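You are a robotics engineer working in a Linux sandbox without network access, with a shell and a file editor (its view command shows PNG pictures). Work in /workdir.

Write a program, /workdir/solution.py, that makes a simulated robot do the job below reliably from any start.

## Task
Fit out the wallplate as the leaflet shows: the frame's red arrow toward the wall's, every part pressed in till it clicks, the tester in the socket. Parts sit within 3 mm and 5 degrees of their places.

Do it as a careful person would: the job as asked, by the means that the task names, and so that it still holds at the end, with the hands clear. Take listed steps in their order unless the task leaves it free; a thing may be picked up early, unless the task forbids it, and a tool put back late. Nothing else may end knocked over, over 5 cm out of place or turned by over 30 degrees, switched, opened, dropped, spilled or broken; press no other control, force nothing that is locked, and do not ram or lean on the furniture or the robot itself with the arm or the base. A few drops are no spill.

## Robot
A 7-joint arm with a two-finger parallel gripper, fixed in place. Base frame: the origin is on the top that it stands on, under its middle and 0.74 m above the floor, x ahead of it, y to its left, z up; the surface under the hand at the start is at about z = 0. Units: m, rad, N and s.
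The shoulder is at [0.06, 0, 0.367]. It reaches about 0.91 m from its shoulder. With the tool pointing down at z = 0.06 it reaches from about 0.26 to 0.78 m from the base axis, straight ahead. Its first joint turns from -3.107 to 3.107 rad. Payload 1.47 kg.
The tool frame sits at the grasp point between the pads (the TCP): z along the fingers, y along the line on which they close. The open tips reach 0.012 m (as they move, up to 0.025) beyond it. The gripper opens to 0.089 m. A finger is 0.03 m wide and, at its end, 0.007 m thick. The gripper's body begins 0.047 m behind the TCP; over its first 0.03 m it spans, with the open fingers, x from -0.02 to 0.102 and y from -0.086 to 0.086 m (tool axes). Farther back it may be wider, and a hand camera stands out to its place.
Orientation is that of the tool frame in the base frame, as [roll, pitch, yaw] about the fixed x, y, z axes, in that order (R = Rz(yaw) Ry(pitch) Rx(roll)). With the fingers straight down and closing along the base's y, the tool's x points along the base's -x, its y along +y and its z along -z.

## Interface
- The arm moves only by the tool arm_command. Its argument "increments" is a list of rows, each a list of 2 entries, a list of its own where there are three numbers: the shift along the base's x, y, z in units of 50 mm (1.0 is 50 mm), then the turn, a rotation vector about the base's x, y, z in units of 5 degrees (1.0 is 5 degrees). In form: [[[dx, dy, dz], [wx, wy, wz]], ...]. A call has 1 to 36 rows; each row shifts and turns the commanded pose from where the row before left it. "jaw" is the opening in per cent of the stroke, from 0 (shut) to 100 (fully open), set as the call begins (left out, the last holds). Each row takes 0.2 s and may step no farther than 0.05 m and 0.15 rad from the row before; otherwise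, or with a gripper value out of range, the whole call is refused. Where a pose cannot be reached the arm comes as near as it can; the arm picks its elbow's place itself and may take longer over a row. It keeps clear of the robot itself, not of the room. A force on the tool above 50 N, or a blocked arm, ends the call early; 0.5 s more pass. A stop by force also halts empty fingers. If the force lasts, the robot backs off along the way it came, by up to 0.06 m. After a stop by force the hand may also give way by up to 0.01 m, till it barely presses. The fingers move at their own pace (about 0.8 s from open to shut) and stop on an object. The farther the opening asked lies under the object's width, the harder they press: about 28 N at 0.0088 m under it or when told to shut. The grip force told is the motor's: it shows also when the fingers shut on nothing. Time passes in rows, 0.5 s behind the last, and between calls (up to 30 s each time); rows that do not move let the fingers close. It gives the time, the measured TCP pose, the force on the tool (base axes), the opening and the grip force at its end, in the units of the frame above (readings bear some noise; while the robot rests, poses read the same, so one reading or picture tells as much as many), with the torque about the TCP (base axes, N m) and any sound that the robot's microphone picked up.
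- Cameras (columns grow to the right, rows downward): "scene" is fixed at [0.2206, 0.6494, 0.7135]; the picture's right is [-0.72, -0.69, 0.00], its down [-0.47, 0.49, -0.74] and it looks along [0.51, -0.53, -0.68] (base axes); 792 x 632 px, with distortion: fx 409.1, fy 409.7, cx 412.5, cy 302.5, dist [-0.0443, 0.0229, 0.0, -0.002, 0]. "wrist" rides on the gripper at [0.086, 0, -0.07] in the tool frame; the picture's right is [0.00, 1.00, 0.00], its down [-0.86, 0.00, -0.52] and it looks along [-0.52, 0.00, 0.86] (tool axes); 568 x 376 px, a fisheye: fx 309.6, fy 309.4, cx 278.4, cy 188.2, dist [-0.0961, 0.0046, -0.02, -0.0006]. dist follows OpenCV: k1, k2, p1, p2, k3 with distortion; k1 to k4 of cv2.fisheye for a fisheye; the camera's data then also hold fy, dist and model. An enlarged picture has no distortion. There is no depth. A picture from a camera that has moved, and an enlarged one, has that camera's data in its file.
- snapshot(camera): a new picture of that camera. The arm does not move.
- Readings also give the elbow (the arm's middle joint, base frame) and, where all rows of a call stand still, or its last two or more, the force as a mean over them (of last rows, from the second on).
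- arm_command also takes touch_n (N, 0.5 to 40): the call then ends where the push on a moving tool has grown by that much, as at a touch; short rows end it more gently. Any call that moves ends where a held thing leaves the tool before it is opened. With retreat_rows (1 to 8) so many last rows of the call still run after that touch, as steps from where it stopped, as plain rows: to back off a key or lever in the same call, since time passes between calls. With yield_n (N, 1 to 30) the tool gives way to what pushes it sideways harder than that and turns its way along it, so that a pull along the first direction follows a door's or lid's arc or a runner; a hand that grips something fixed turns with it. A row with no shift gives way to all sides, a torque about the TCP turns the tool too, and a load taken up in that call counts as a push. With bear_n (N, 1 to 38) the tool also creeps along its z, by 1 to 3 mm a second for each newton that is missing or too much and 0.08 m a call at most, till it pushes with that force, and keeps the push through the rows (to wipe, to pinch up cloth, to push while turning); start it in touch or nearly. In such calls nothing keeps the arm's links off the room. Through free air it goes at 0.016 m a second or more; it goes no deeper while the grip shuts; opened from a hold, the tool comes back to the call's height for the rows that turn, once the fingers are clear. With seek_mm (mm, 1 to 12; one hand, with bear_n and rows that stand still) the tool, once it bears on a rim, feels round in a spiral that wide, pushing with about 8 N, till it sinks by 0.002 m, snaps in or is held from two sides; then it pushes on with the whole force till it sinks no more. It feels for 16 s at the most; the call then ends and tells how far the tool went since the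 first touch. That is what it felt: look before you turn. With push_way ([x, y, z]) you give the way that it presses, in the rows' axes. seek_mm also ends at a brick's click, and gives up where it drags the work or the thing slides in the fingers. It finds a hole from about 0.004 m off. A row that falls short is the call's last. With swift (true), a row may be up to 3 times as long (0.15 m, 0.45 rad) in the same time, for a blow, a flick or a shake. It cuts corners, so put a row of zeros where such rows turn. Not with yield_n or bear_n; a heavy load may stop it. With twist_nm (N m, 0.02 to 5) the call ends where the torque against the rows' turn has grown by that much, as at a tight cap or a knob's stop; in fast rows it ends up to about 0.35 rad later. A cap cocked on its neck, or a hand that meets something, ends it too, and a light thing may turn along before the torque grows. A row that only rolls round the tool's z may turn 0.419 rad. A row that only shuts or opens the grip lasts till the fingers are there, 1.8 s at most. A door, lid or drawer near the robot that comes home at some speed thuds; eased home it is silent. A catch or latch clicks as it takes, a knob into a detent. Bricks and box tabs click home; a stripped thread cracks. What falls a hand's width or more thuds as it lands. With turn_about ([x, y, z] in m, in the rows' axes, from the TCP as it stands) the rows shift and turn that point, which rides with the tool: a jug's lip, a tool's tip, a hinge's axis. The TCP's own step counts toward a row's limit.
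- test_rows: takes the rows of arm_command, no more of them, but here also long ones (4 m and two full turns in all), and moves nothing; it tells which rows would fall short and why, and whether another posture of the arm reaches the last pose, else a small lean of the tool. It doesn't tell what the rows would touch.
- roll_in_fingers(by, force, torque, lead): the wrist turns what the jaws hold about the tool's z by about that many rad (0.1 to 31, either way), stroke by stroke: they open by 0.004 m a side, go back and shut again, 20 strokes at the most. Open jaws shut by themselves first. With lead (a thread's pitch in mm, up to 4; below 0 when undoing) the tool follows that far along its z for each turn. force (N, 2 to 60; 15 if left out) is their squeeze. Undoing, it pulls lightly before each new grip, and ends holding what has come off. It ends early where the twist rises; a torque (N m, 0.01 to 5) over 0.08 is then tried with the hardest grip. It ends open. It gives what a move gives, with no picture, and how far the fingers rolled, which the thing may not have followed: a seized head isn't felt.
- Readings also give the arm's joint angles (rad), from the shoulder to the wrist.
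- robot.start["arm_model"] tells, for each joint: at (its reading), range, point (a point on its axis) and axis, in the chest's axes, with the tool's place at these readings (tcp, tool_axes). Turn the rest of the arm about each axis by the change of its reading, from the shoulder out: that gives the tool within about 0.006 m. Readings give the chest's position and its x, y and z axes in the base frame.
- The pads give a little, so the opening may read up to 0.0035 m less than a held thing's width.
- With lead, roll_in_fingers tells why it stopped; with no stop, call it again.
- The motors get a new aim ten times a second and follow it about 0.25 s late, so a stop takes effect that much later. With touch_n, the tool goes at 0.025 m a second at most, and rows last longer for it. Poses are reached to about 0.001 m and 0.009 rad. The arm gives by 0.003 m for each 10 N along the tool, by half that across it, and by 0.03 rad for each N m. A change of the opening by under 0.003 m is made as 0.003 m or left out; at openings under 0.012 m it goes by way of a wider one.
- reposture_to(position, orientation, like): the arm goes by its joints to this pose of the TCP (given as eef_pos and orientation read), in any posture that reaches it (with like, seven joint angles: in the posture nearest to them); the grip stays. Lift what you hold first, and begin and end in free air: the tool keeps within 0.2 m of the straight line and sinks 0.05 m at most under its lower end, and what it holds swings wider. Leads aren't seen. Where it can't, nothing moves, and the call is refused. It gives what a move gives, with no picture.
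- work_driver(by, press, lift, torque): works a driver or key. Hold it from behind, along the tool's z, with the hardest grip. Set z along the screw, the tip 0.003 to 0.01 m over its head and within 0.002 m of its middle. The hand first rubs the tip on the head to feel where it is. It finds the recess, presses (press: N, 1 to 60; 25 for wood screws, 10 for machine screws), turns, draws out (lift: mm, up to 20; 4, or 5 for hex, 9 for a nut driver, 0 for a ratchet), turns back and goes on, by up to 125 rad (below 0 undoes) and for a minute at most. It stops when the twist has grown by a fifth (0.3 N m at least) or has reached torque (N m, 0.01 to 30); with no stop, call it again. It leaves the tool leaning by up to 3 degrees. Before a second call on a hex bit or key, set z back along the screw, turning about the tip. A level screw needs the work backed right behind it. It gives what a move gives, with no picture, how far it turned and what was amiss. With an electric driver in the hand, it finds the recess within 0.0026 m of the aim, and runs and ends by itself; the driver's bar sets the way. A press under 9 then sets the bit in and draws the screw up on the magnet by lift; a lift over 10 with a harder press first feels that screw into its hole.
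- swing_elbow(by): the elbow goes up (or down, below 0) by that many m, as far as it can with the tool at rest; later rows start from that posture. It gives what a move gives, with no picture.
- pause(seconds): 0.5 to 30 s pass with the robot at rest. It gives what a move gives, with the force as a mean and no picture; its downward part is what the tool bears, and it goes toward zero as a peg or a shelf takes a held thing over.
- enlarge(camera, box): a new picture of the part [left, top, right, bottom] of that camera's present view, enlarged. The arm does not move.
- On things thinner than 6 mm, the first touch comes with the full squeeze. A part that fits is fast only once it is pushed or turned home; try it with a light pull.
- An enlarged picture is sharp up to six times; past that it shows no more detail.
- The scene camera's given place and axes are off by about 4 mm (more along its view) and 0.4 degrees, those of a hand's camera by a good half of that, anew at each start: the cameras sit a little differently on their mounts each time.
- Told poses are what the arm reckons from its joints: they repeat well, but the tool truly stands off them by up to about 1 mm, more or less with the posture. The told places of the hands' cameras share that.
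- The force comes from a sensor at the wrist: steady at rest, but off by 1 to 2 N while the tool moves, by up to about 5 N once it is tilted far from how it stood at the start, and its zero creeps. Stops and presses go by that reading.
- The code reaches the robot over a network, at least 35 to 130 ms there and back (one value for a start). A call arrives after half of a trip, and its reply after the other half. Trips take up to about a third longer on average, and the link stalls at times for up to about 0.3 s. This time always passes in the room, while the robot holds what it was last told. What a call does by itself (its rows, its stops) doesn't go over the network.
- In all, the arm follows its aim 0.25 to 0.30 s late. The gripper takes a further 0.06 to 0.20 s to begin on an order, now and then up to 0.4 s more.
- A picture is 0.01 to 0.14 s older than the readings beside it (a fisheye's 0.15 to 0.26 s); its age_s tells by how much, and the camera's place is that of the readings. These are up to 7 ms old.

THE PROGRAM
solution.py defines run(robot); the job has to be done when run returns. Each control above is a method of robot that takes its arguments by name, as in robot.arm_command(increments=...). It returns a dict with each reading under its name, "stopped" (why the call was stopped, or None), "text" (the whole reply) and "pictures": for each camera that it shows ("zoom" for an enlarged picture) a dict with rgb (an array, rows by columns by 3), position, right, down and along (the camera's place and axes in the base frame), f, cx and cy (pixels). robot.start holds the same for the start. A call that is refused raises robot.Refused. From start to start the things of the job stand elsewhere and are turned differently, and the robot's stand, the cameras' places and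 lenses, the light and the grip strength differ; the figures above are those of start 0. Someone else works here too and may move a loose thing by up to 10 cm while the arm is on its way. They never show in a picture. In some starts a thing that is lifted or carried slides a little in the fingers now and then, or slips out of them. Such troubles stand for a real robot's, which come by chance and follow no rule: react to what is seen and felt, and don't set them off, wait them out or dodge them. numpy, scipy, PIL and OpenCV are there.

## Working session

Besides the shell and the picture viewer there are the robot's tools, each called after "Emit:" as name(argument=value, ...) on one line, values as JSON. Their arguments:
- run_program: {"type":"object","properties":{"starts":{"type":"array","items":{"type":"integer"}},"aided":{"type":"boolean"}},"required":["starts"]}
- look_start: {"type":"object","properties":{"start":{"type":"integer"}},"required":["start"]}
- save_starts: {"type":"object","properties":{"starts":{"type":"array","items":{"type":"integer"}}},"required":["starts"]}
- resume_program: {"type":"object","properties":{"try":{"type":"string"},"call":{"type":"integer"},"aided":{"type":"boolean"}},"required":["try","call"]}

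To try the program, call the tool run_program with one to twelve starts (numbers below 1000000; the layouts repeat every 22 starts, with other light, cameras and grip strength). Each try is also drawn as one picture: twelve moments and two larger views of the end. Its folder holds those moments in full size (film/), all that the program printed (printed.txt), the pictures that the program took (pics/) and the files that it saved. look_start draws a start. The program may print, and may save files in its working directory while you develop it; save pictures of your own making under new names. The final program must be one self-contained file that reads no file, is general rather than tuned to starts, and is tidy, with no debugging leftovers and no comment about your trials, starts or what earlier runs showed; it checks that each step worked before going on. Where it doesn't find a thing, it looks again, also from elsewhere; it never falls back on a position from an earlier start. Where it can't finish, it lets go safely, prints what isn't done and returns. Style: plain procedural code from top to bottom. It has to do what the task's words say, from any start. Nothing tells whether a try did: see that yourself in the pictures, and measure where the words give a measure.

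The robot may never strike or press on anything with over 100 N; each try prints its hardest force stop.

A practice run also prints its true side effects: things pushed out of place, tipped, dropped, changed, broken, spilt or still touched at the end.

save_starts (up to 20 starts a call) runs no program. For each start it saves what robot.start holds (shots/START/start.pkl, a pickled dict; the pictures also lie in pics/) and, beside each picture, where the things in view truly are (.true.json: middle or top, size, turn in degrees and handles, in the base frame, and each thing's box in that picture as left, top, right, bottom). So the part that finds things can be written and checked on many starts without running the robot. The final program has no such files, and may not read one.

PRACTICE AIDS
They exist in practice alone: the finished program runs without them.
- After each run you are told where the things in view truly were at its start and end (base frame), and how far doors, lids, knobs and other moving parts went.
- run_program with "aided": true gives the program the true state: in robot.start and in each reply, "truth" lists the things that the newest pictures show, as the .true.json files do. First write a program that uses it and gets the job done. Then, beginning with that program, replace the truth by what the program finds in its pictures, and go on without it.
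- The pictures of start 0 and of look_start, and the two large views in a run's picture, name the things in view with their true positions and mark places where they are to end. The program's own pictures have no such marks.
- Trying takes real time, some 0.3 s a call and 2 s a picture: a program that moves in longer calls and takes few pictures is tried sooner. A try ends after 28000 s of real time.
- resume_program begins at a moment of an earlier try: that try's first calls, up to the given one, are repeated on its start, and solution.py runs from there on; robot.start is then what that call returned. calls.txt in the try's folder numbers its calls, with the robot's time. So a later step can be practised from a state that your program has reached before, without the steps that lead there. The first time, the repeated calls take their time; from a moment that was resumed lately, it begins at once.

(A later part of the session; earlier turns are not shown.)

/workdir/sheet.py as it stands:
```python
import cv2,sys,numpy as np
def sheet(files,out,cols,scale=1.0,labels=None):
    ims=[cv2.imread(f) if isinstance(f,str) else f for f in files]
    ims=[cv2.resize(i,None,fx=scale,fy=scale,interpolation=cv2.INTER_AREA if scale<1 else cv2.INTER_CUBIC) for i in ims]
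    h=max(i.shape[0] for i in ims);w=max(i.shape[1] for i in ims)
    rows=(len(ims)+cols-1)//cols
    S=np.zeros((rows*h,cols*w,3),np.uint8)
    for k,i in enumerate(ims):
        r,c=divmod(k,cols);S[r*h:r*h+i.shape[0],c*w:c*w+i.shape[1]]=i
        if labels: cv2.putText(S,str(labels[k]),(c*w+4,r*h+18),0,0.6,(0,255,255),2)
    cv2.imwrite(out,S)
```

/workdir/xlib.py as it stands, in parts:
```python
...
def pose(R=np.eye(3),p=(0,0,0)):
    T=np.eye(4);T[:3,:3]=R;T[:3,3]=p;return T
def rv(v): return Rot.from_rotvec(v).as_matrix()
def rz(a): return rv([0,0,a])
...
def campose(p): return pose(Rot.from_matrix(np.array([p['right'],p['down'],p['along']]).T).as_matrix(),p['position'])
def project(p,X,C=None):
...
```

View /workdir/tmp/a.png

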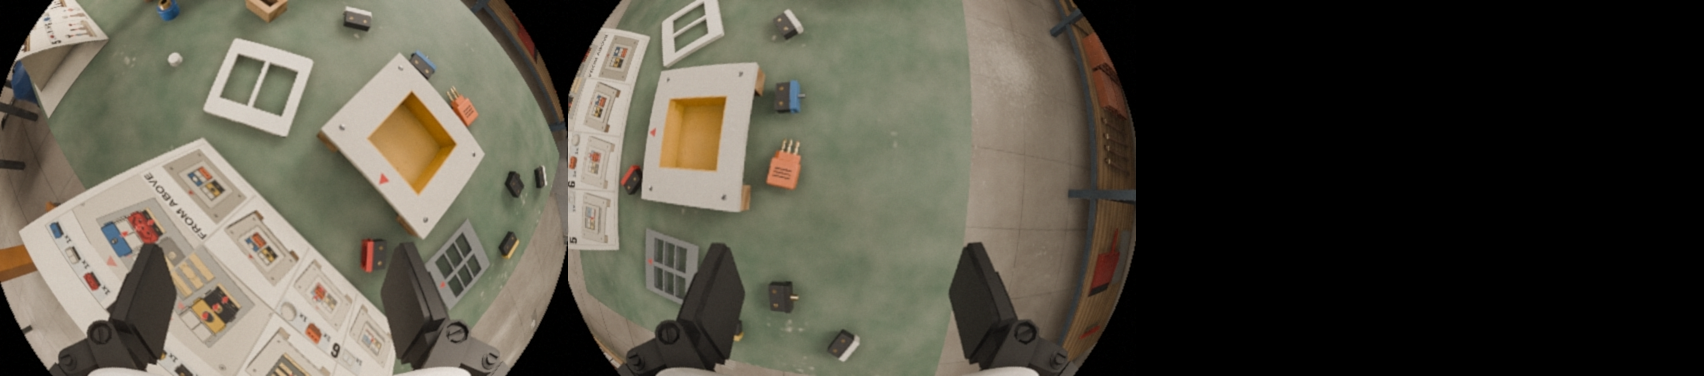

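View /workdir/tmp/b.png

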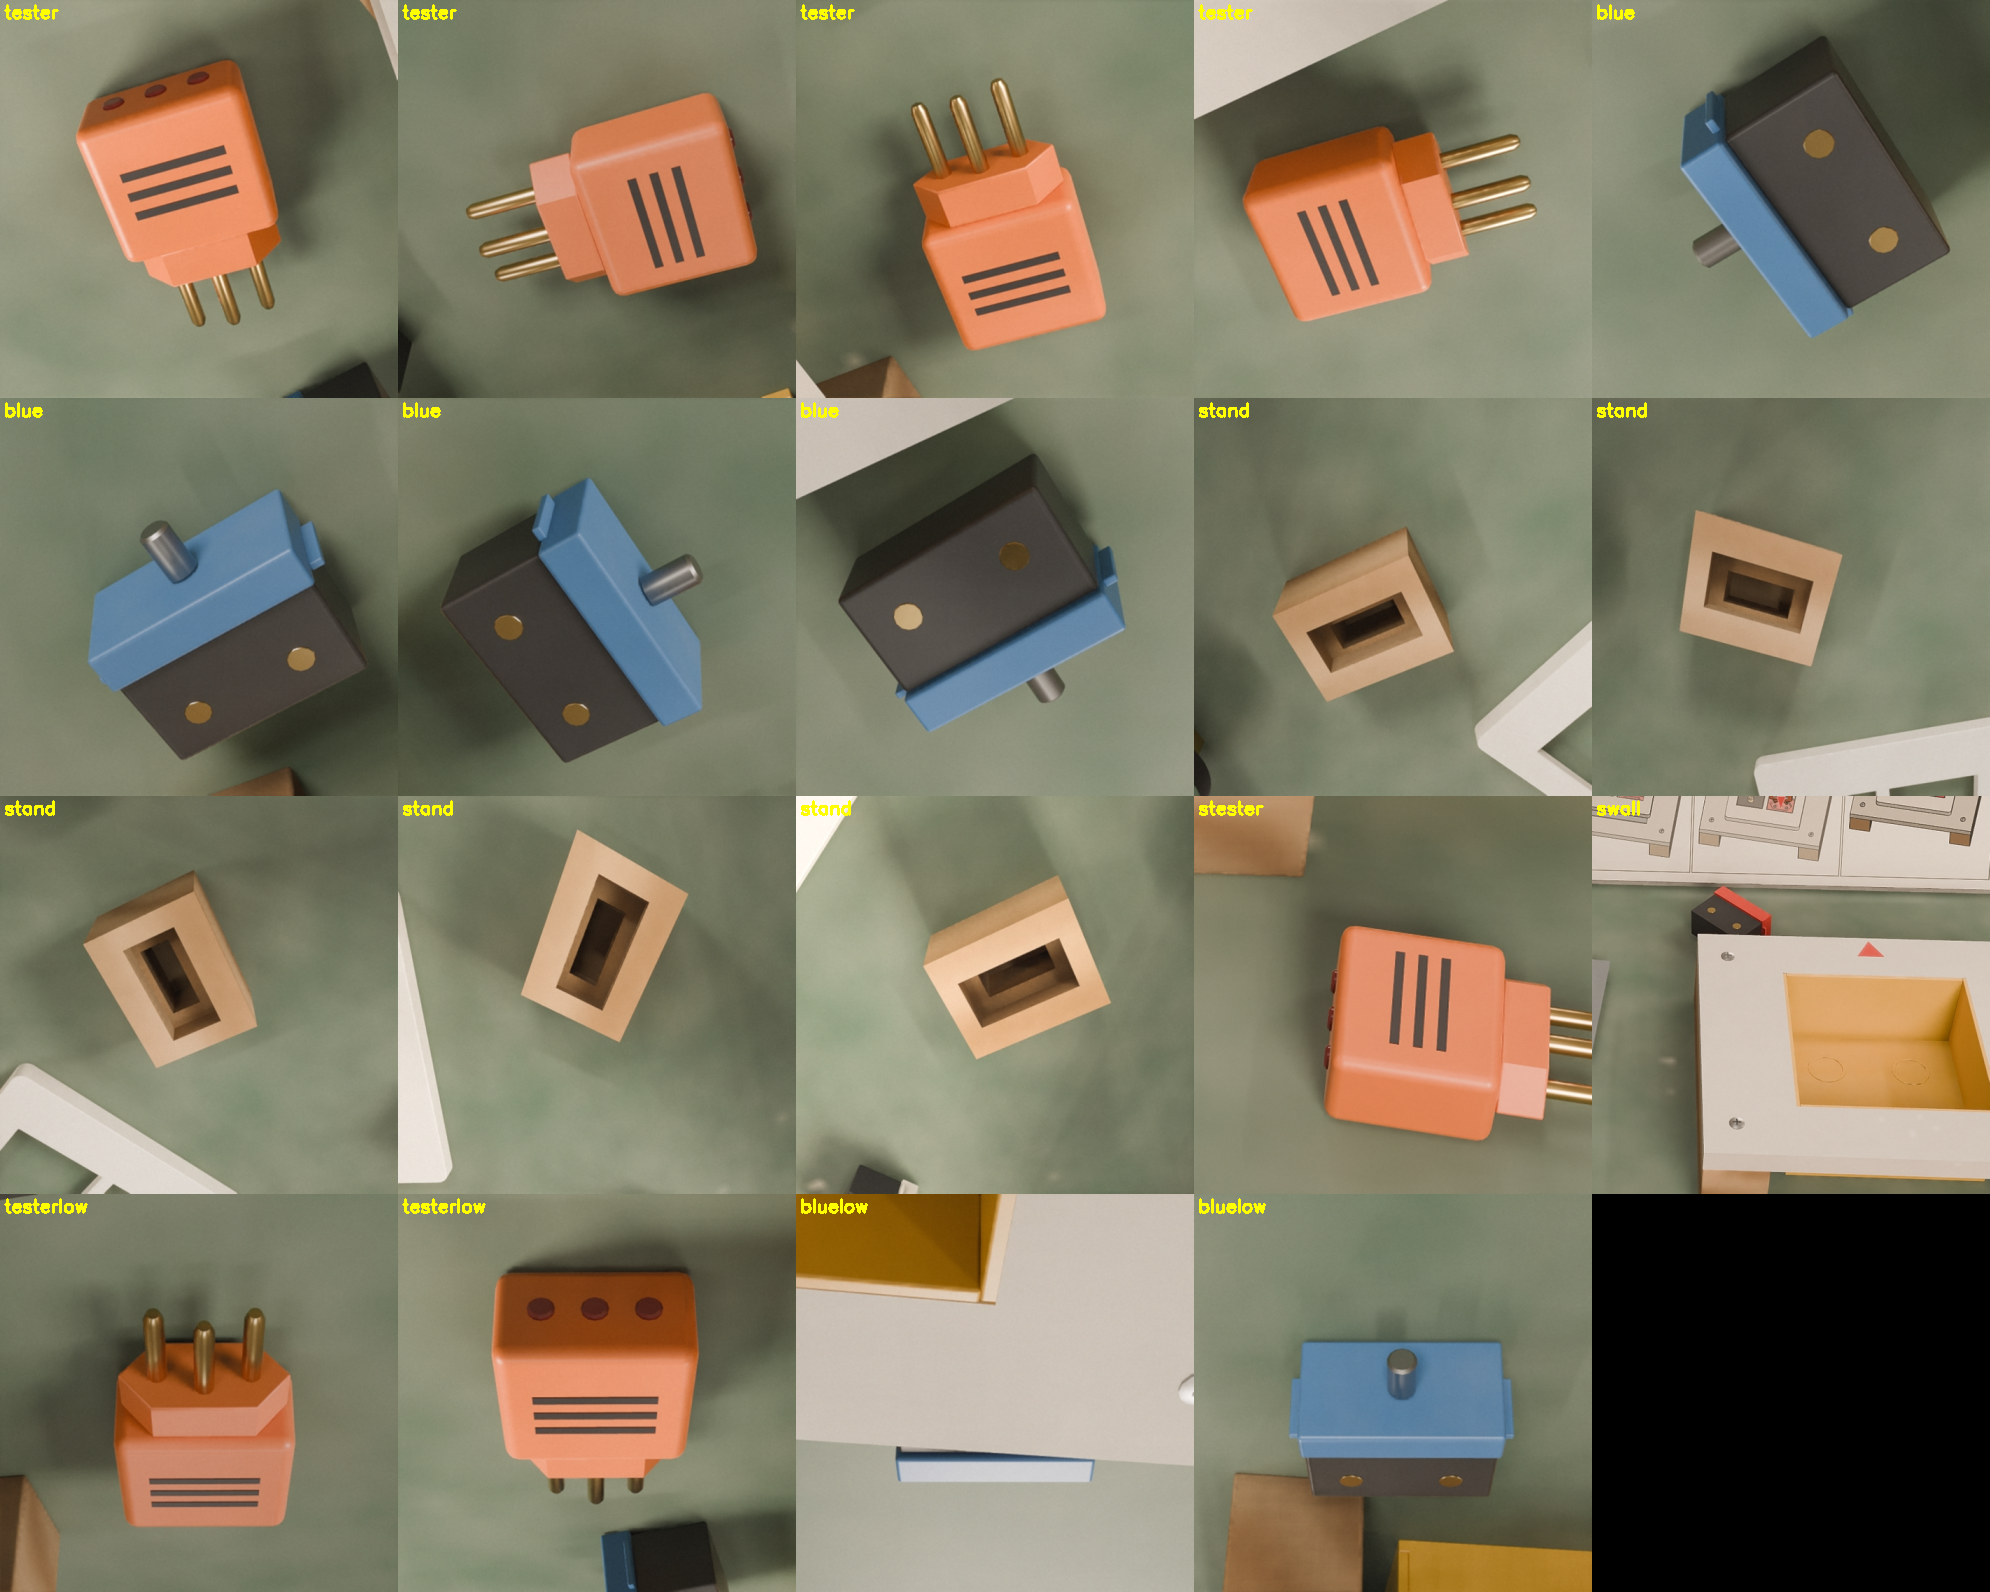

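```bash
cd /workdir && python3 -c "
from sheet import *
a=cv2.imread('runs/004_start0/pics/003_zoom.png');b=cv2.imread('runs/004_start0/pics/004_zoom.png');c=cv2.imread('runs/004_start0/pics/005_zoom.png')
def g(i,s): return cv2.resize(np.clip(i*1.5,0,255).astype(np.uint8),None,fx=s,fy=s,interpolation=cv2.INTER_CUBIC)
sheet([g(a[410:540,440:590],3.2),g(b[280:410,560:710],3.2),g(b[100:200,530:650],4),g(a[160:230,425:510],5.6)],'tmp/a.png',4)
"
```

```text
(no output)
```

View /workdir/tmp/a.png

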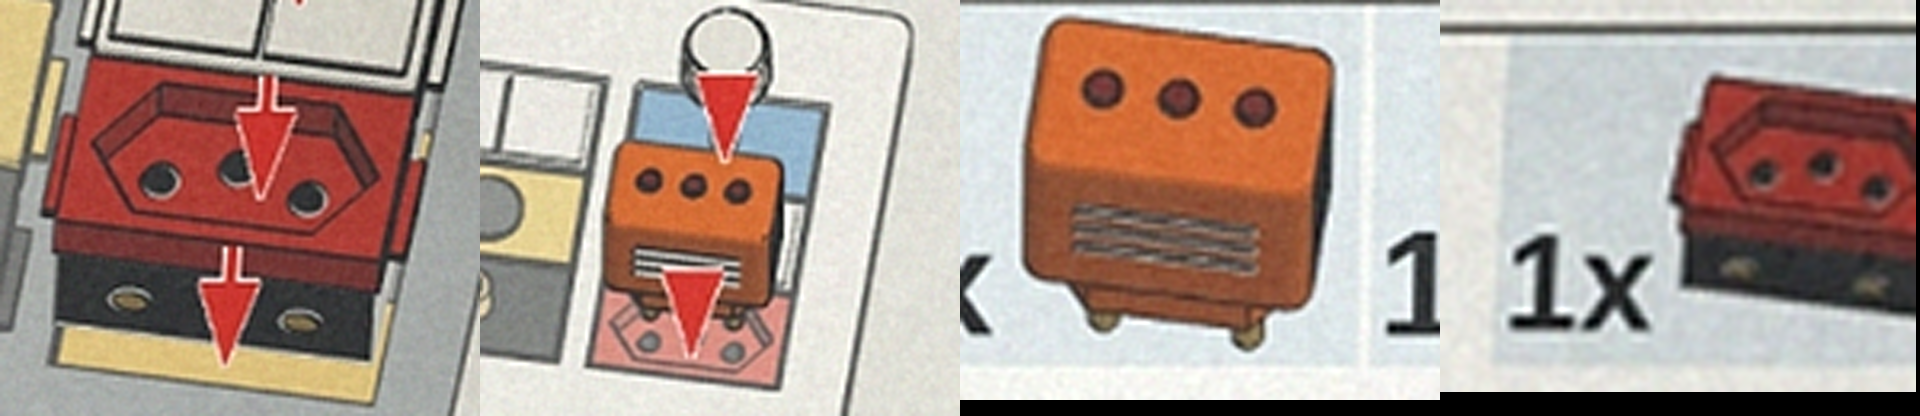

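```bash
cd /workdir
cat > eng0.py <<'E'
from xlib import *
MM=0.001
def prism(outline,z0,z1,paint,place=np.eye(4),taper=1.0):
    o=np.asarray(outline,float);n=len(o);c=o.mean(0)
    v=np.vstack([np.c_[o,np.full(n,z0)],np.c_[c+(o-c)*taper,np.full(n,z1)]])*MM
    v=v@place[:3,:3].T+place[:3,3]
    i=np.arange(n);j=(i+1)%n
    tri=np.vstack([np.c_[i,j,i+n],[[0,n//3 or 1,n-n//3-(n==3)*0-0 if n>3 else 2],[n,n+(n//3 or 1),2*n-n//3 if n>3 else n+2]]])
    N=np.cross(v[tri[:,1]]-v[tri[:,0]],v[tri[:,2]]-v[tri[:,0]]);N/=np.linalg.norm(N,axis=1,keepdims=True)
    N*=np.sign(((v[tri[:,0]]-v.mean(0))*N).sum(1))[:,None]
    return dict(v=v,n=N,d=(N*v[tri[:,0]]).sum(1),edges=v[np.vstack([np.c_[i,j],np.c_[i,j]+n,np.c_[i,i+n]])],paint=paint)
def rectangle(a,b,x=0,y=0): return [(x-a,y-b),(x+a,y-b),(x+a,y+b),(x-a,y+b)]
def disc(r,x=0,y=0,n=16):
    a=np.arange(n)*2*np.pi/n;return np.c_[x+r*np.cos(a),y+r*np.sin(a)]
def block(x0,x1,y0,y1,z0,z1,paint): return prism([(x0,y0),(x1,y0),(x1,y1),(x0,y1)],z0,z1,paint)
def grille(a,b,xs,ys,z0,z1,paint):
    X=[-a,*xs,a];Y=[-b,*ys,b]
    return [block(X[i],X[i+1],-b,b,z0,z1,paint) for i in range(0,len(X),2)]+[block(X[0],X[-1],Y[i],Y[i+1],z0,z1,paint) for i in range(0,len(Y),2)]
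SIDE=pose(rv([np.pi/2,0,0]))
def cast(solids,o,D):
    N=np.vstack([s['n'] for s in solids]);d=np.concatenate([s['d'] for s in solids])
    cnt=[len(s['d']) for s in solids];first=np.cumsum([0]+cnt[:-1]);own=np.repeat(np.arange(len(solids)),cnt)
    den=D@N.T;den[np.abs(den)<1e-9]=1e-9;t=(d-N@o)/den
    enter=np.where(den<0,t,-np.inf);a=np.maximum.reduceat(enter,first,1);b=np.minimum.reduceat(np.where(den>0,t,np.inf),first,1)
    a[(a>=b)|(a<=0)]=9;k=a.argmin(1);t=a[np.arange(len(D)),k]
    nrm=N[np.where(own==k[:,None],enter,-np.inf).argmax(1)]
    return t,np.where(t<9,k,-1),nrm
def samples(solids,step):
    E=np.vstack([s['edges'] for s in solids]);L=np.linalg.norm(E[:,1]-E[:,0],axis=1)
    n=np.where(L>0.0007,np.maximum(1,np.round(L/step)),0).astype(int);e=np.repeat(np.arange(len(E)),n)
    f=np.concatenate([(np.arange(k)+0.5)/k for k in n if k])
    return e,f
def at(solids,e,f):
    E=np.vstack([s['edges'] for s in solids])[e];t=E[:,1]-E[:,0]
    return E[:,0]+f[:,None]*t,t/np.linalg.norm(t,axis=1,keepdims=True)
def visible(solids,o,X,tan):
    ray=X-o;dist=np.linalg.norm(ray,axis=1);s=np.cross(tan,ray);s*=0.00008/np.linalg.norm(s,axis=1,keepdims=True)
    out=[]
    for sg in (1,-1):
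        D=ray+sg*s;out.append(cast(solids,o,D/np.linalg.norm(D,axis=1,keepdims=True)))
    (t1,k1,n1),(t2,k2,n2)=out;paint=np.array([x['paint'] for x in solids]+['none'])
    near=np.abs(np.minimum(t1,t2)-dist)<0.0008
    jump=np.abs(t1-t2)>0.002;col=paint[k1]!=paint[k2];crease=(n1*n2).sum(1)<0.6
    return near&(jump|col|crease),np.where(col,2,np.where(jump,1,0))
def search(p,img,u,tn,R):
    nr=np.c_[-tn[:,1],tn[:,0]];s=np.arange(-R-2,R+3)
    prof=0
    for a in (-2,0,2):
        m=(u[:,None]+s[None,:,None]*nr[:,None]+a*tn[:,None]).astype(np.float32)
        prof=prof+cv2.remap(img,m[...,0],m[...,1],cv2.INTER_LINEAR,borderMode=cv2.BORDER_REPLICATE)/3
    g=np.linalg.norm(prof[:,2:]-prof[:,:-2],axis=2);s=s[1:-1]
    pk=(g[:,1:-1]>=g[:,2:])&(g[:,1:-1]>=g[:,:-2])
    k=(pk*np.sqrt(g[:,1:-1])*np.exp(-0.5*(s[1:-1]/(0.8*R))**2)).argmax(1)+1;i=np.arange(len(u))
    a,b,c=g[i,k-1],g[i,k],g[i,k+1]
    off=s[k]+np.clip(0.5*(a-c)/(a-2*b+c-1e-6),-1,1)
    h,w=img.shape[:2];ins=(u>3).all(1)&(u[:,0]<w-4)&(u[:,1]<h-4)
    return off,nr,b*ins*pk[i,k-1]
def tf(T,X): return X@T[:3,:3].T+T[:3,3]
def delta(v): return pose(rv(v[3:]),v[:3])
def inv(T): return np.linalg.inv(T)
E
cat > dims.py <<'E'
from eng0 import *
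from scipy.optimize import least_squares
from sheet import sheet
import sys
def measure(pics,build,par,fixed,T,step=0.002,Rs=(24,14,8,5,3,3),mink=0,out='tmp/a.png',camfix=np.zeros(6),freecam=False,sig=(0.0007,0.003)):
    names=[k for k in par if k not in fixed];par=dict(par);n=len(pics)
    imgs=[cv2.GaussianBlur(p['rgb'].astype(np.float32),(0,0),0.8) for p in pics]
    x=np.zeros(12+6*n+len(names))
    p0=np.array([par[k] for k in names])
    def un(x):
        P=dict(par);P.update(zip(names,p0+x[12+6*n:]));T1=T@delta(x[:6]*1e-3)
        return P,T1,[campose(p)@delta(camfix+x[6:12]*1e-3)@delta(x[12+6*i:18+6*i]*1e-3) for i,p in enumerate(pics)]
    for it,R in enumerate(Rs):
        P,T1,Cs=un(x);M=build(**P);e,f=samples(M,step);X,tan=at(M,e,f);obs=[]
        for p,C,img in zip(pics,Cs,imgs):
            ok,kind=visible(M,(inv(T1)@C)[:3,3],X,tan);ok&=kind>=mink
            u=project(p,tf(T1,X[ok]),C);t=project(p,tf(T1,X[ok]+1e-4*tan[ok]),C)-u;t/=np.linalg.norm(t,axis=1,keepdims=True)
            off,nr,g=search(p,img,u,t,R);k=g>5
            obs.append((e[ok][k],f[ok][k],(u+off[:,None]*nr)[k],nr[k]))
        def res(x):
            P,T1,Cs=un(x);M=build(**P);r=[]
            for p,C,(e,f,u,nr) in zip(pics,Cs,obs):
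                q=((project(p,tf(T1,at(M,e,f)[0]),C)-u)*nr).sum(1);s=max(0.4,R/5)
                r.append(q/np.sqrt(q*q+s*s)*0.7*np.sqrt(np.sqrt(1+(q/s)**2*0.02)))
            v=x[12:12+6*n].reshape(n,6)*1e-3/np.repeat(sig,3)
            return np.concatenate(r+[v.ravel(),x[6:12]/(3 if freecam else 0.001),x[12+6*n:]/(0.05 if it<2 else 3),x[:6]*1e-3])
        x=least_squares(res,x,max_nfev=12,diff_step=None).x
    P,T1,Cs=un(x);M=build(**P);ims=[]
    for p,C,(e,f,u,nr) in zip(pics,Cs,obs):
        im=cv2.resize(p['rgb'][:,:,::-1],None,fx=1,fy=1);w=project(p,tf(T1,at(M,e,f)[0]),C);q=((w-u)*nr).sum(1)
        for a,b in zip(w,q): cv2.circle(im,tuple(np.round(a*16).astype(int)),20,(0,255,0) if abs(b)<1 else (0,0,255),-1,cv2.LINE_AA,4)
        ims.append(im);print('  view med %.2f'%np.median(np.abs(q)),end='')
    sheet(ims[:4],out,4,0.85)
    print('\n',{k:round(float(v),2) for k,v in P.items()});print(' pose',T1[:3,3].round(4),Rot.from_matrix(T1[:3,:3]).as_euler('xyz',degrees=True).round(2),'cam',x[6:12].round(2))
    print(' per view',x[12:12+6*n].reshape(n,6).std(0).round(2))
    return P,T1,camfix+x[6:12]*1e-3
A=pickle.load(open('runs/007_start18/pics.pkl','rb'));B=pickle.load(open('runs/008_start7/pics.pkl','rb'))
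def by(P,*t): return [p for p in P if p['tag'] in t]
def frame(a,x0,x1,y0,y1,y2,t,h,ay0,ay1,ax):
    xs=[-x1,-x0,x0,x1];ys=[-y2,-y1,-y0,y0,y1,y2]
    return grille(a,a,xs,ys,-t,0,'grey')+grille(48,48,xs,ys,-h,-t,'grey')+[prism([(-ax,ay0),(ax,ay0),(0,ay1)],0,0.05,'red')]
def wall(a,b,o,i,t,ay0,ay1,ax,dy):
    return [block(-a,-o,-b+dy,b+dy,-t,0,'white'),block(o,a,-b+dy,b+dy,-t,0,'white'),block(-a,a,o,b+dy,-t,0,'white'),block(-a,a,-b+dy,-o,-t,0,'white')]+grille(o,o,[-i,i],[-i,i],-53,0,'yellow')+[block(-o,o,-o,o,-57,-53,'yellow'),prism([(-ax,ay0),(ax,ay0),(0,ay1)],0,0.05,'red')]
def cover(a,x0,x1,y,t,h):
    return grille(a,a,[-x1,-x0,x0,x1],[-y,y],-t,0,'white')+grille(a,a,[-58,58],[-58,58],-h,-t,'white')
def module(bx,by,bz,hx,hy,hz,tx,ty,tz,sx,sz,sr,sh=0.3,pr=0,pz=0):
    M=[block(-bx,bx,-by,by,-bz,0,'dark'),block(-hx,hx,-hy,hy,0,hz,'head'),block(-tx,tx,-ty,ty,0,tz,'head')]
    M+=[prism(disc(sr,s*sx,-sz,12),-by-sh,by+sh,'brass',SIDE) for s in (1,-1)]
    if pr: M.append(prism(disc(pr),hz,pz,'brass'))
    return M
def lying(c,yaw,tilt=85,zc=-6): return pose(rz(np.radians(yaw))@rv([np.radians(tilt),0,0]),c)@pose(p=[0,0,-zc*1e-3])
if __name__=='__main__':
    P,T,cf=measure(by(A,'frame'),frame,dict(a=56,x0=4.2,x1=45.8,y0=10.7,y1=13.7,y2=35.1,t=2.5,h=12.5,ay0=40,ay1=50,ax=5.7),['h'],pose(rz(np.radians(89)),[0.476,0.387,0.0125]),step=0.003,freecam=True,Rs=(10,6,4,3,2))
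    measure(by(A,'wall'),wall,dict(a=90,b=82.5,o=49.6,i=48,t=12,ay0=66,ay1=80,ax=8,dy=0),[],pose(rz(np.radians(-135)),[0.4246,0.1133,0.057]),step=0.004,camfix=cf,out='tmp/b.png',Rs=(10,6,4,3,2))
    measure(by(A,'cover'),cover,dict(a=62,x0=3.2,x1=46.8,y=37,t=3,h=11),[],pose(rz(np.radians(-31)),[0.331,-0.047,0.011]),step=0.003,camfix=cf,out='tmp/c.png',Rs=(8,6,4,3,2))
    mp=dict(bx=20.5,by=10.4,bz=21,hx=21.5,hy=12,hz=9,tx=23.5,ty=7,tz=1.6,sx=11,sz=12,sr=2.5)
    measure(by(A,'red'),module,mp,[],lying([0.271,0.284,0.011],24),step=0.0015,camfix=cf,out='tmp/d.png')
    sheet(['tmp/a.png','tmp/b.png','tmp/c.png','tmp/d.png'],'tmp/e.png',1,0.9)
E
time python3 dims.py
```

```text
  view med 0.04  view med 0.05  view med 0.05  view med 0.04
 {'a': 57.17, 'x0': 4.19, 'x1': 46.82, 'y0': 10.82, 'y1': 14.09, 'y2': 35.7, 't': 0.26, 'h': 12.5, 'ay0': 40.86, 'ay1': 51.17, 'ax': 6.16}
 pose [0.4762 0.3867 0.0092] [-4.000e-02 -3.000e-02  8.879e+01] cam [-0.52 -1.32 -0.79  3.41 -1.53 -0.89]
 per view [0.21 0.48 0.3  1.01 0.95 0.99]
  view med 0.20  view med 0.12  view med 0.32
 {'a': 95.57, 'b': 86.96, 'o': 51.81, 'i': 51.8, 't': 10.57, 'ay0': 68.78, 'ay1': 84.16, 'ax': 8.75, 'dy': -0.77}
 pose [0.4233 0.1125 0.0478] [-5.0000e-02  5.0000e-02 -1.3509e+02] cam [ 0.  0.  0.  0. -0. -0.]
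 per view [0.36 0.34 0.16 1.72 1.84 2.88]
  view med 0.07  view med 0.06  view med 0.06  view med 0.06
 {'a': 62.99, 'x0': 3.16, 'x1': 47.54, 'y': 37.67, 't': 5.94, 'h': 11.0}
 pose [ 0.3311 -0.0468  0.0079] [  0.06  -0.16 -31.41] cam [ 0.  0.  0.  0. -0. -0.]
 per view [0.29 0.42 0.2  0.79 0.72 0.25]
  view med 0.08  view med 0.06  view med 0.05  view med 0.05
 {'bx': 20.79, 'by': 10.32, 'bz': 22.25, 'hx': 21.31, 'hy': 11.98, 'hz': 8.71, 'tx': 23.67, 'ty': 6.94, 'tz': 1.57, 'sx': 11.14, 'sz': 13.11, 'sr': 2.57}
 pose [0.2741 0.2778 0.0098] [85.57 -0.17 23.94] cam [-0.  0.  0.  0. -0. -0.]
 per view [0.26 0.43 0.33 1.43 0.95 0.7 ]
real	0m29.064s
user	0m46.936s
sys	0m0.364s
```

View /workdir/tmp/e.png

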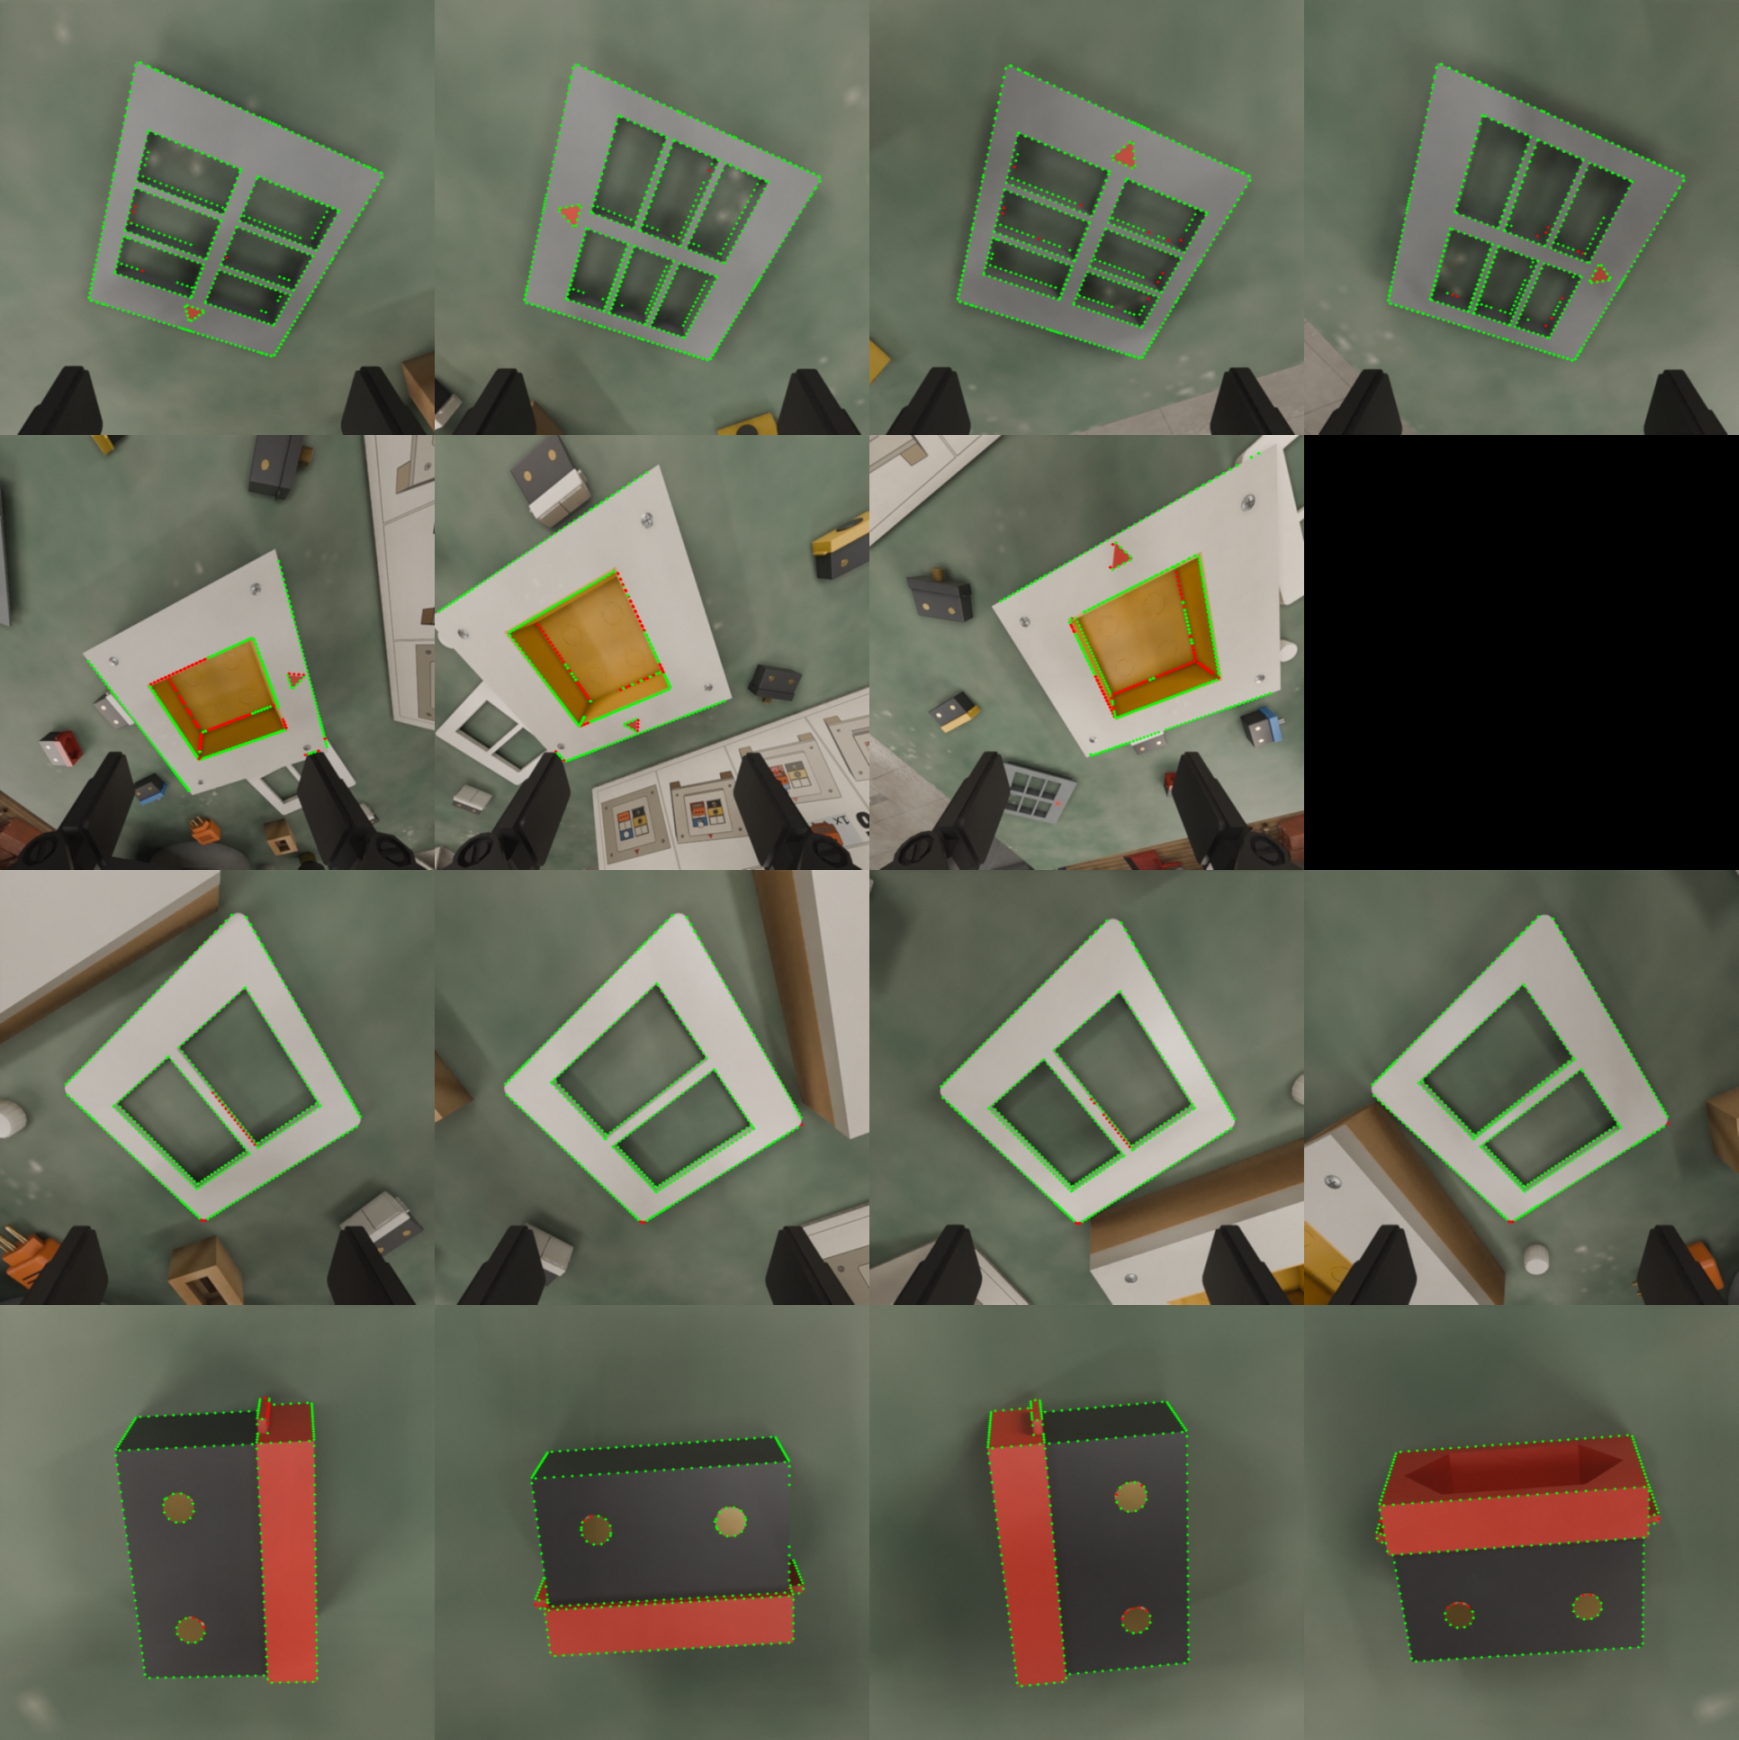

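```bash
cd /workdir && cat > dims2.py <<'E'
from dims import *
def rounded(a,b,r,n=3):
    t=np.linspace(0,np.pi/2,n+1);q=np.c_[a-r+r*np.cos(t),b-r+r*np.sin(t)]
    return np.vstack([q,(q*[-1,1])[::-1],-q,(q*[1,-1])[::-1]])
def tester(bx,by,z0,z1,nx,ny,nf,px,py,pm,pr,pl,sx,s0,sp,sw,lx,lr,c):
    M=[prism(rounded(bx,by,c,1),z0,z1,'orange'),prism([(nx,0),(nf,ny),(-nf,ny),(-nx,0),(-nf,-ny),(nf,-ny)],0,z0,'orange')]
    M+=[prism(disc(pr,x,y,12),-pl,0,'brass') for x,y in ((-px,py),(0,pm),(px,py))]
    M+=[block(-sx,sx,-by-0.1,by+0.1,s0+k*sp-sw,s0+k*sp+sw,'dark') for k in (-1,0,1)]
    M+=[prism(disc(lr,x*lx,0,12),z1,z1+0.8,'red') for x in (-1,0,1)]
    return M
def stand(a,b,h,x1,y1,d,x2,y2):
    return grille(a,b,[-x1,x1],[-y1,y1],-d,0,'wood')+grille(a,b,[-x2,x2],[-y2,y2],-h,-d,'wood')
def knob(r0,r1,h): return [prism(disc(r0,n=24),0,h,'white',taper=r1/r0)]
def wall2(a,b,o,ay0,ay1,ax,dy,t=12):
    return [block(-a,-o,-b+dy,b+dy,-t,0,'white'),block(o,a,-b+dy,b+dy,-t,0,'white'),block(-a,a,o,b+dy,-t,0,'white'),block(-a,a,-b+dy,-o,-t,0,'white'),block(-o,o,-o,o,-5,0,'yellow'),prism([(-ax,ay0),(ax,ay0),(0,ay1)],0,0.05,'red')]
if __name__=='__main__':
    P,T,cf=measure(by(A,'frame'),frame,dict(a=56,x0=4.2,x1=45.8,y0=10.7,y1=13.7,y2=35.1,t=2.5,h=12.5,ay0=40,ay1=50,ax=5.7),['a','t'],pose(rz(np.radians(89)),[0.476,0.387,0.0125]),step=0.003,freecam=True,Rs=(10,6,4,3,2))
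    measure(by(A,'wall'),wall2,dict(a=90,b=82.5,o=49.6,ay0=66,ay1=80,ax=8,dy=0),['a'],pose(rz(np.radians(-135)),[0.4246,0.1133,0.057]),step=0.004,camfix=cf,out='tmp/b.png',Rs=(10,6,4,3,2),mink=2)
    mp=dict(bx=20.5,by=10.2,bz=22,hx=21,hy=11.8,hz=8.6,tx=23.4,ty=6.85,tz=1.5,sx=11,sz=13,sr=2.5)
    measure(by(A,'white'),module,mp,['sx'],lying([0.36,0.22,0.011],47),step=0.0015,camfix=cf,mink=1)
    measure(by(A,'yellow'),module,dict(mp,pr=7.5,pz=10),['sx'],lying([0.596,0.266,0.011],-132),step=0.0015,camfix=cf,mink=1)
    measure(by(A,'black'),module,dict(mp,pr=4.7,pz=18),['sx'],lying([0.613,0.138,0.012],11,zc=-2),step=0.0015,camfix=cf,mink=1)
    measure(by(A,'knob'),knob,dict(r0=10,r1=9,h=15),['h'],pose(p=[0.278,0.072,0]),step=0.0015,camfix=cf,mink=1,out='tmp/c.png')
    P,T,cg=measure(by(B,'blue'),module,dict(mp,pr=3,pz=19),['sx'],lying([0.357,0.233,0.012],-128,zc=-1.5),step=0.0015,freecam=True,mink=1)
    measure(by(B,'tester','testerlow')[1:],tester,dict(bx=19,by=11,z0=9,z1=45,nx=17.5,ny=8.5,nf=10,px=9.5,py=0,pm=3,pr=2,pl=19,sx=13,s0=27,sp=4.5,sw=1,lx=10,lr=2.5,c=1.5),['bx','c'],lying([0.421,0.302,0.011],127,90,13.5),step=0.0015,camfix=cg,out='tmp/d.png')
    measure(by(B,'stand'),stand,dict(a=27,b=18,h=35,x1=18.5,y1=9.5,d=9,x2=13,y2=6),[],pose(rz(np.radians(-135)),[0.272,-0.006,0.035]),step=0.0015,camfix=cg,out='tmp/a.png',Rs=(30,20,14,8,5,3,3))
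    sheet(['tmp/a.png','tmp/b.png','tmp/c.png','tmp/d.png'],'tmp/e.png',1,0.9)
E
time OMP_NUM_THREADS=1 python3 dims2.py | grep -v "per view"
```

```text
  view med 0.04  view med 0.05  view med 0.04  view med 0.04
 {'a': 56.0, 'x0': 4.1, 'x1': 45.86, 'y0': 10.61, 'y1': 13.8, 'y2': 34.98, 't': 2.5, 'h': 12.23, 'ay0': 40.03, 'ay1': 50.13, 'ax': 6.03}
 pose [0.4762 0.3867 0.0124] [-3.000e-02 -3.000e-02  8.879e+01] cam [-0.53 -0.33 -0.19  3.43 -1.51 -0.88]
  view med 0.13  view med 0.09  view med 0.06
 {'a': 90.0, 'b': 85.78, 'o': 51.09, 'ay0': 67.88, 'ay1': 83.1, 'ax': 8.64, 'dy': -0.73}
 pose [0.4238 0.1128 0.0504] [-7.000e-02  7.000e-02 -1.351e+02] cam [ 0.  0.  0.  0. -0. -0.]
  view med 0.17  view med 0.20  view med 0.23  view med 0.22
 {'bx': 20.38, 'by': 9.95, 'bz': 21.84, 'hx': 20.73, 'hy': 12.25, 'hz': 8.46, 'tx': 23.47, 'ty': 7.06, 'tz': 1.53, 'sx': 11.0, 'sz': 12.87, 'sr': 2.6}
 pose [0.3656 0.2159 0.0112] [ 8.532e+01 -6.000e-02  4.733e+01] cam [ 0. -0. -0.  0.  0. -0.]
  view med 0.17  view med 0.13  view med 0.11  view med 0.23
 {'bx': 20.39, 'by': 9.55, 'bz': 21.87, 'hx': 20.59, 'hy': 11.38, 'hz': 8.44, 'tx': 23.39, 'ty': 6.94, 'tz': 1.47, 'sx': 11.0, 'sz': 12.85, 'sr': 2.68, 'pr': 7.92, 'pz': 9.92}
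 pose [0.592  0.2702 0.0125] [ 8.5660e+01 -1.0000e-02 -1.3142e+02] cam [ 0. -0. -0.  0. -0. -0.]
  view med 0.32  view med 0.23  view med 0.17  view med 0.17
 {'bx': 20.08, 'by': 10.56, 'bz': 22.11, 'hx': 20.86, 'hy': 11.58, 'hz': 7.86, 'tx': 23.47, 'ty': 7.11, 'tz': 0.99, 'sx': 11.0, 'sz': 13.37, 'sr': 2.54, 'pr': 4.59, 'pz': 17.01}
 pose [0.6138 0.1356 0.0123] [85.48 -0.21 11.05] cam [ 0. -0. -0.  0.  0. -0.]
  view med 0.47  view med 0.82  view med 0.42  view med 0.67
 {'r0': 10.06, 'r1': 8.65, 'h': 15.0}
 pose [0.2774 0.0713 0.0004] [ 1.36 -0.62 -4.29] cam [-0. -0. -0.  0. -0. -0.]
  view med 0.49  view med 0.19  view med 0.10  view med 0.21
 {'bx': 20.16, 'by': 10.1, 'bz': 21.75, 'hx': 20.78, 'hy': 11.64, 'hz': 8.2, 'tx': 23.38, 'ty': 7.12, 'tz': 1.25, 'sx': 11.0, 'sz': 13.14, 'sr': 2.6, 'pr': 3.0, 'pz': 18.35}
 pose [0.3562 0.2347 0.0116] [  85.73    0.24 -127.95] cam [-0.24 -2.02 -1.34  0.64 -1.66 -0.96]
  view med 0.11  view med 0.36  view med 0.70  view med 0.61  view med 0.34
 {'bx': 19.0, 'by': 10.44, 'z0': 9.26, 'z1': 44.82, 'nx': 17.55, 'ny': 8.16, 'nf': 10.34, 'px': 9.54, 'py': -0.45, 'pm': 2.6, 'pr': 1.82, 'pl': 18.58, 'sx': 12.16, 's0': 27.18, 'sp': 5.04, 'sw': 1.02, 'lx': 10.02, 'lr': 2.39, 'c': 1.5}
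 pose [0.41   0.2942 0.0107] [ 89.85  -0.14 127.13] cam [ 0. -0. -0.  0.  0.  0.]
  view med 0.12  view med 0.13  view med 0.14  view med 0.05  view med 0.15
 {'a': 25.67, 'b': 18.8, 'h': 32.46, 'x1': 19.03, 'y1': 8.04, 'd': 10.12, 'x2': 14.07, 'y2': 8.05}
 pose [ 0.2708 -0.0104  0.0312] [ 7.1000e-01  1.3000e-01 -1.3491e+02] cam [ 0. -0. -0.  0.  0.  0.]
real	1m5.834s
user	1m5.656s
sys	0m0.252s
```

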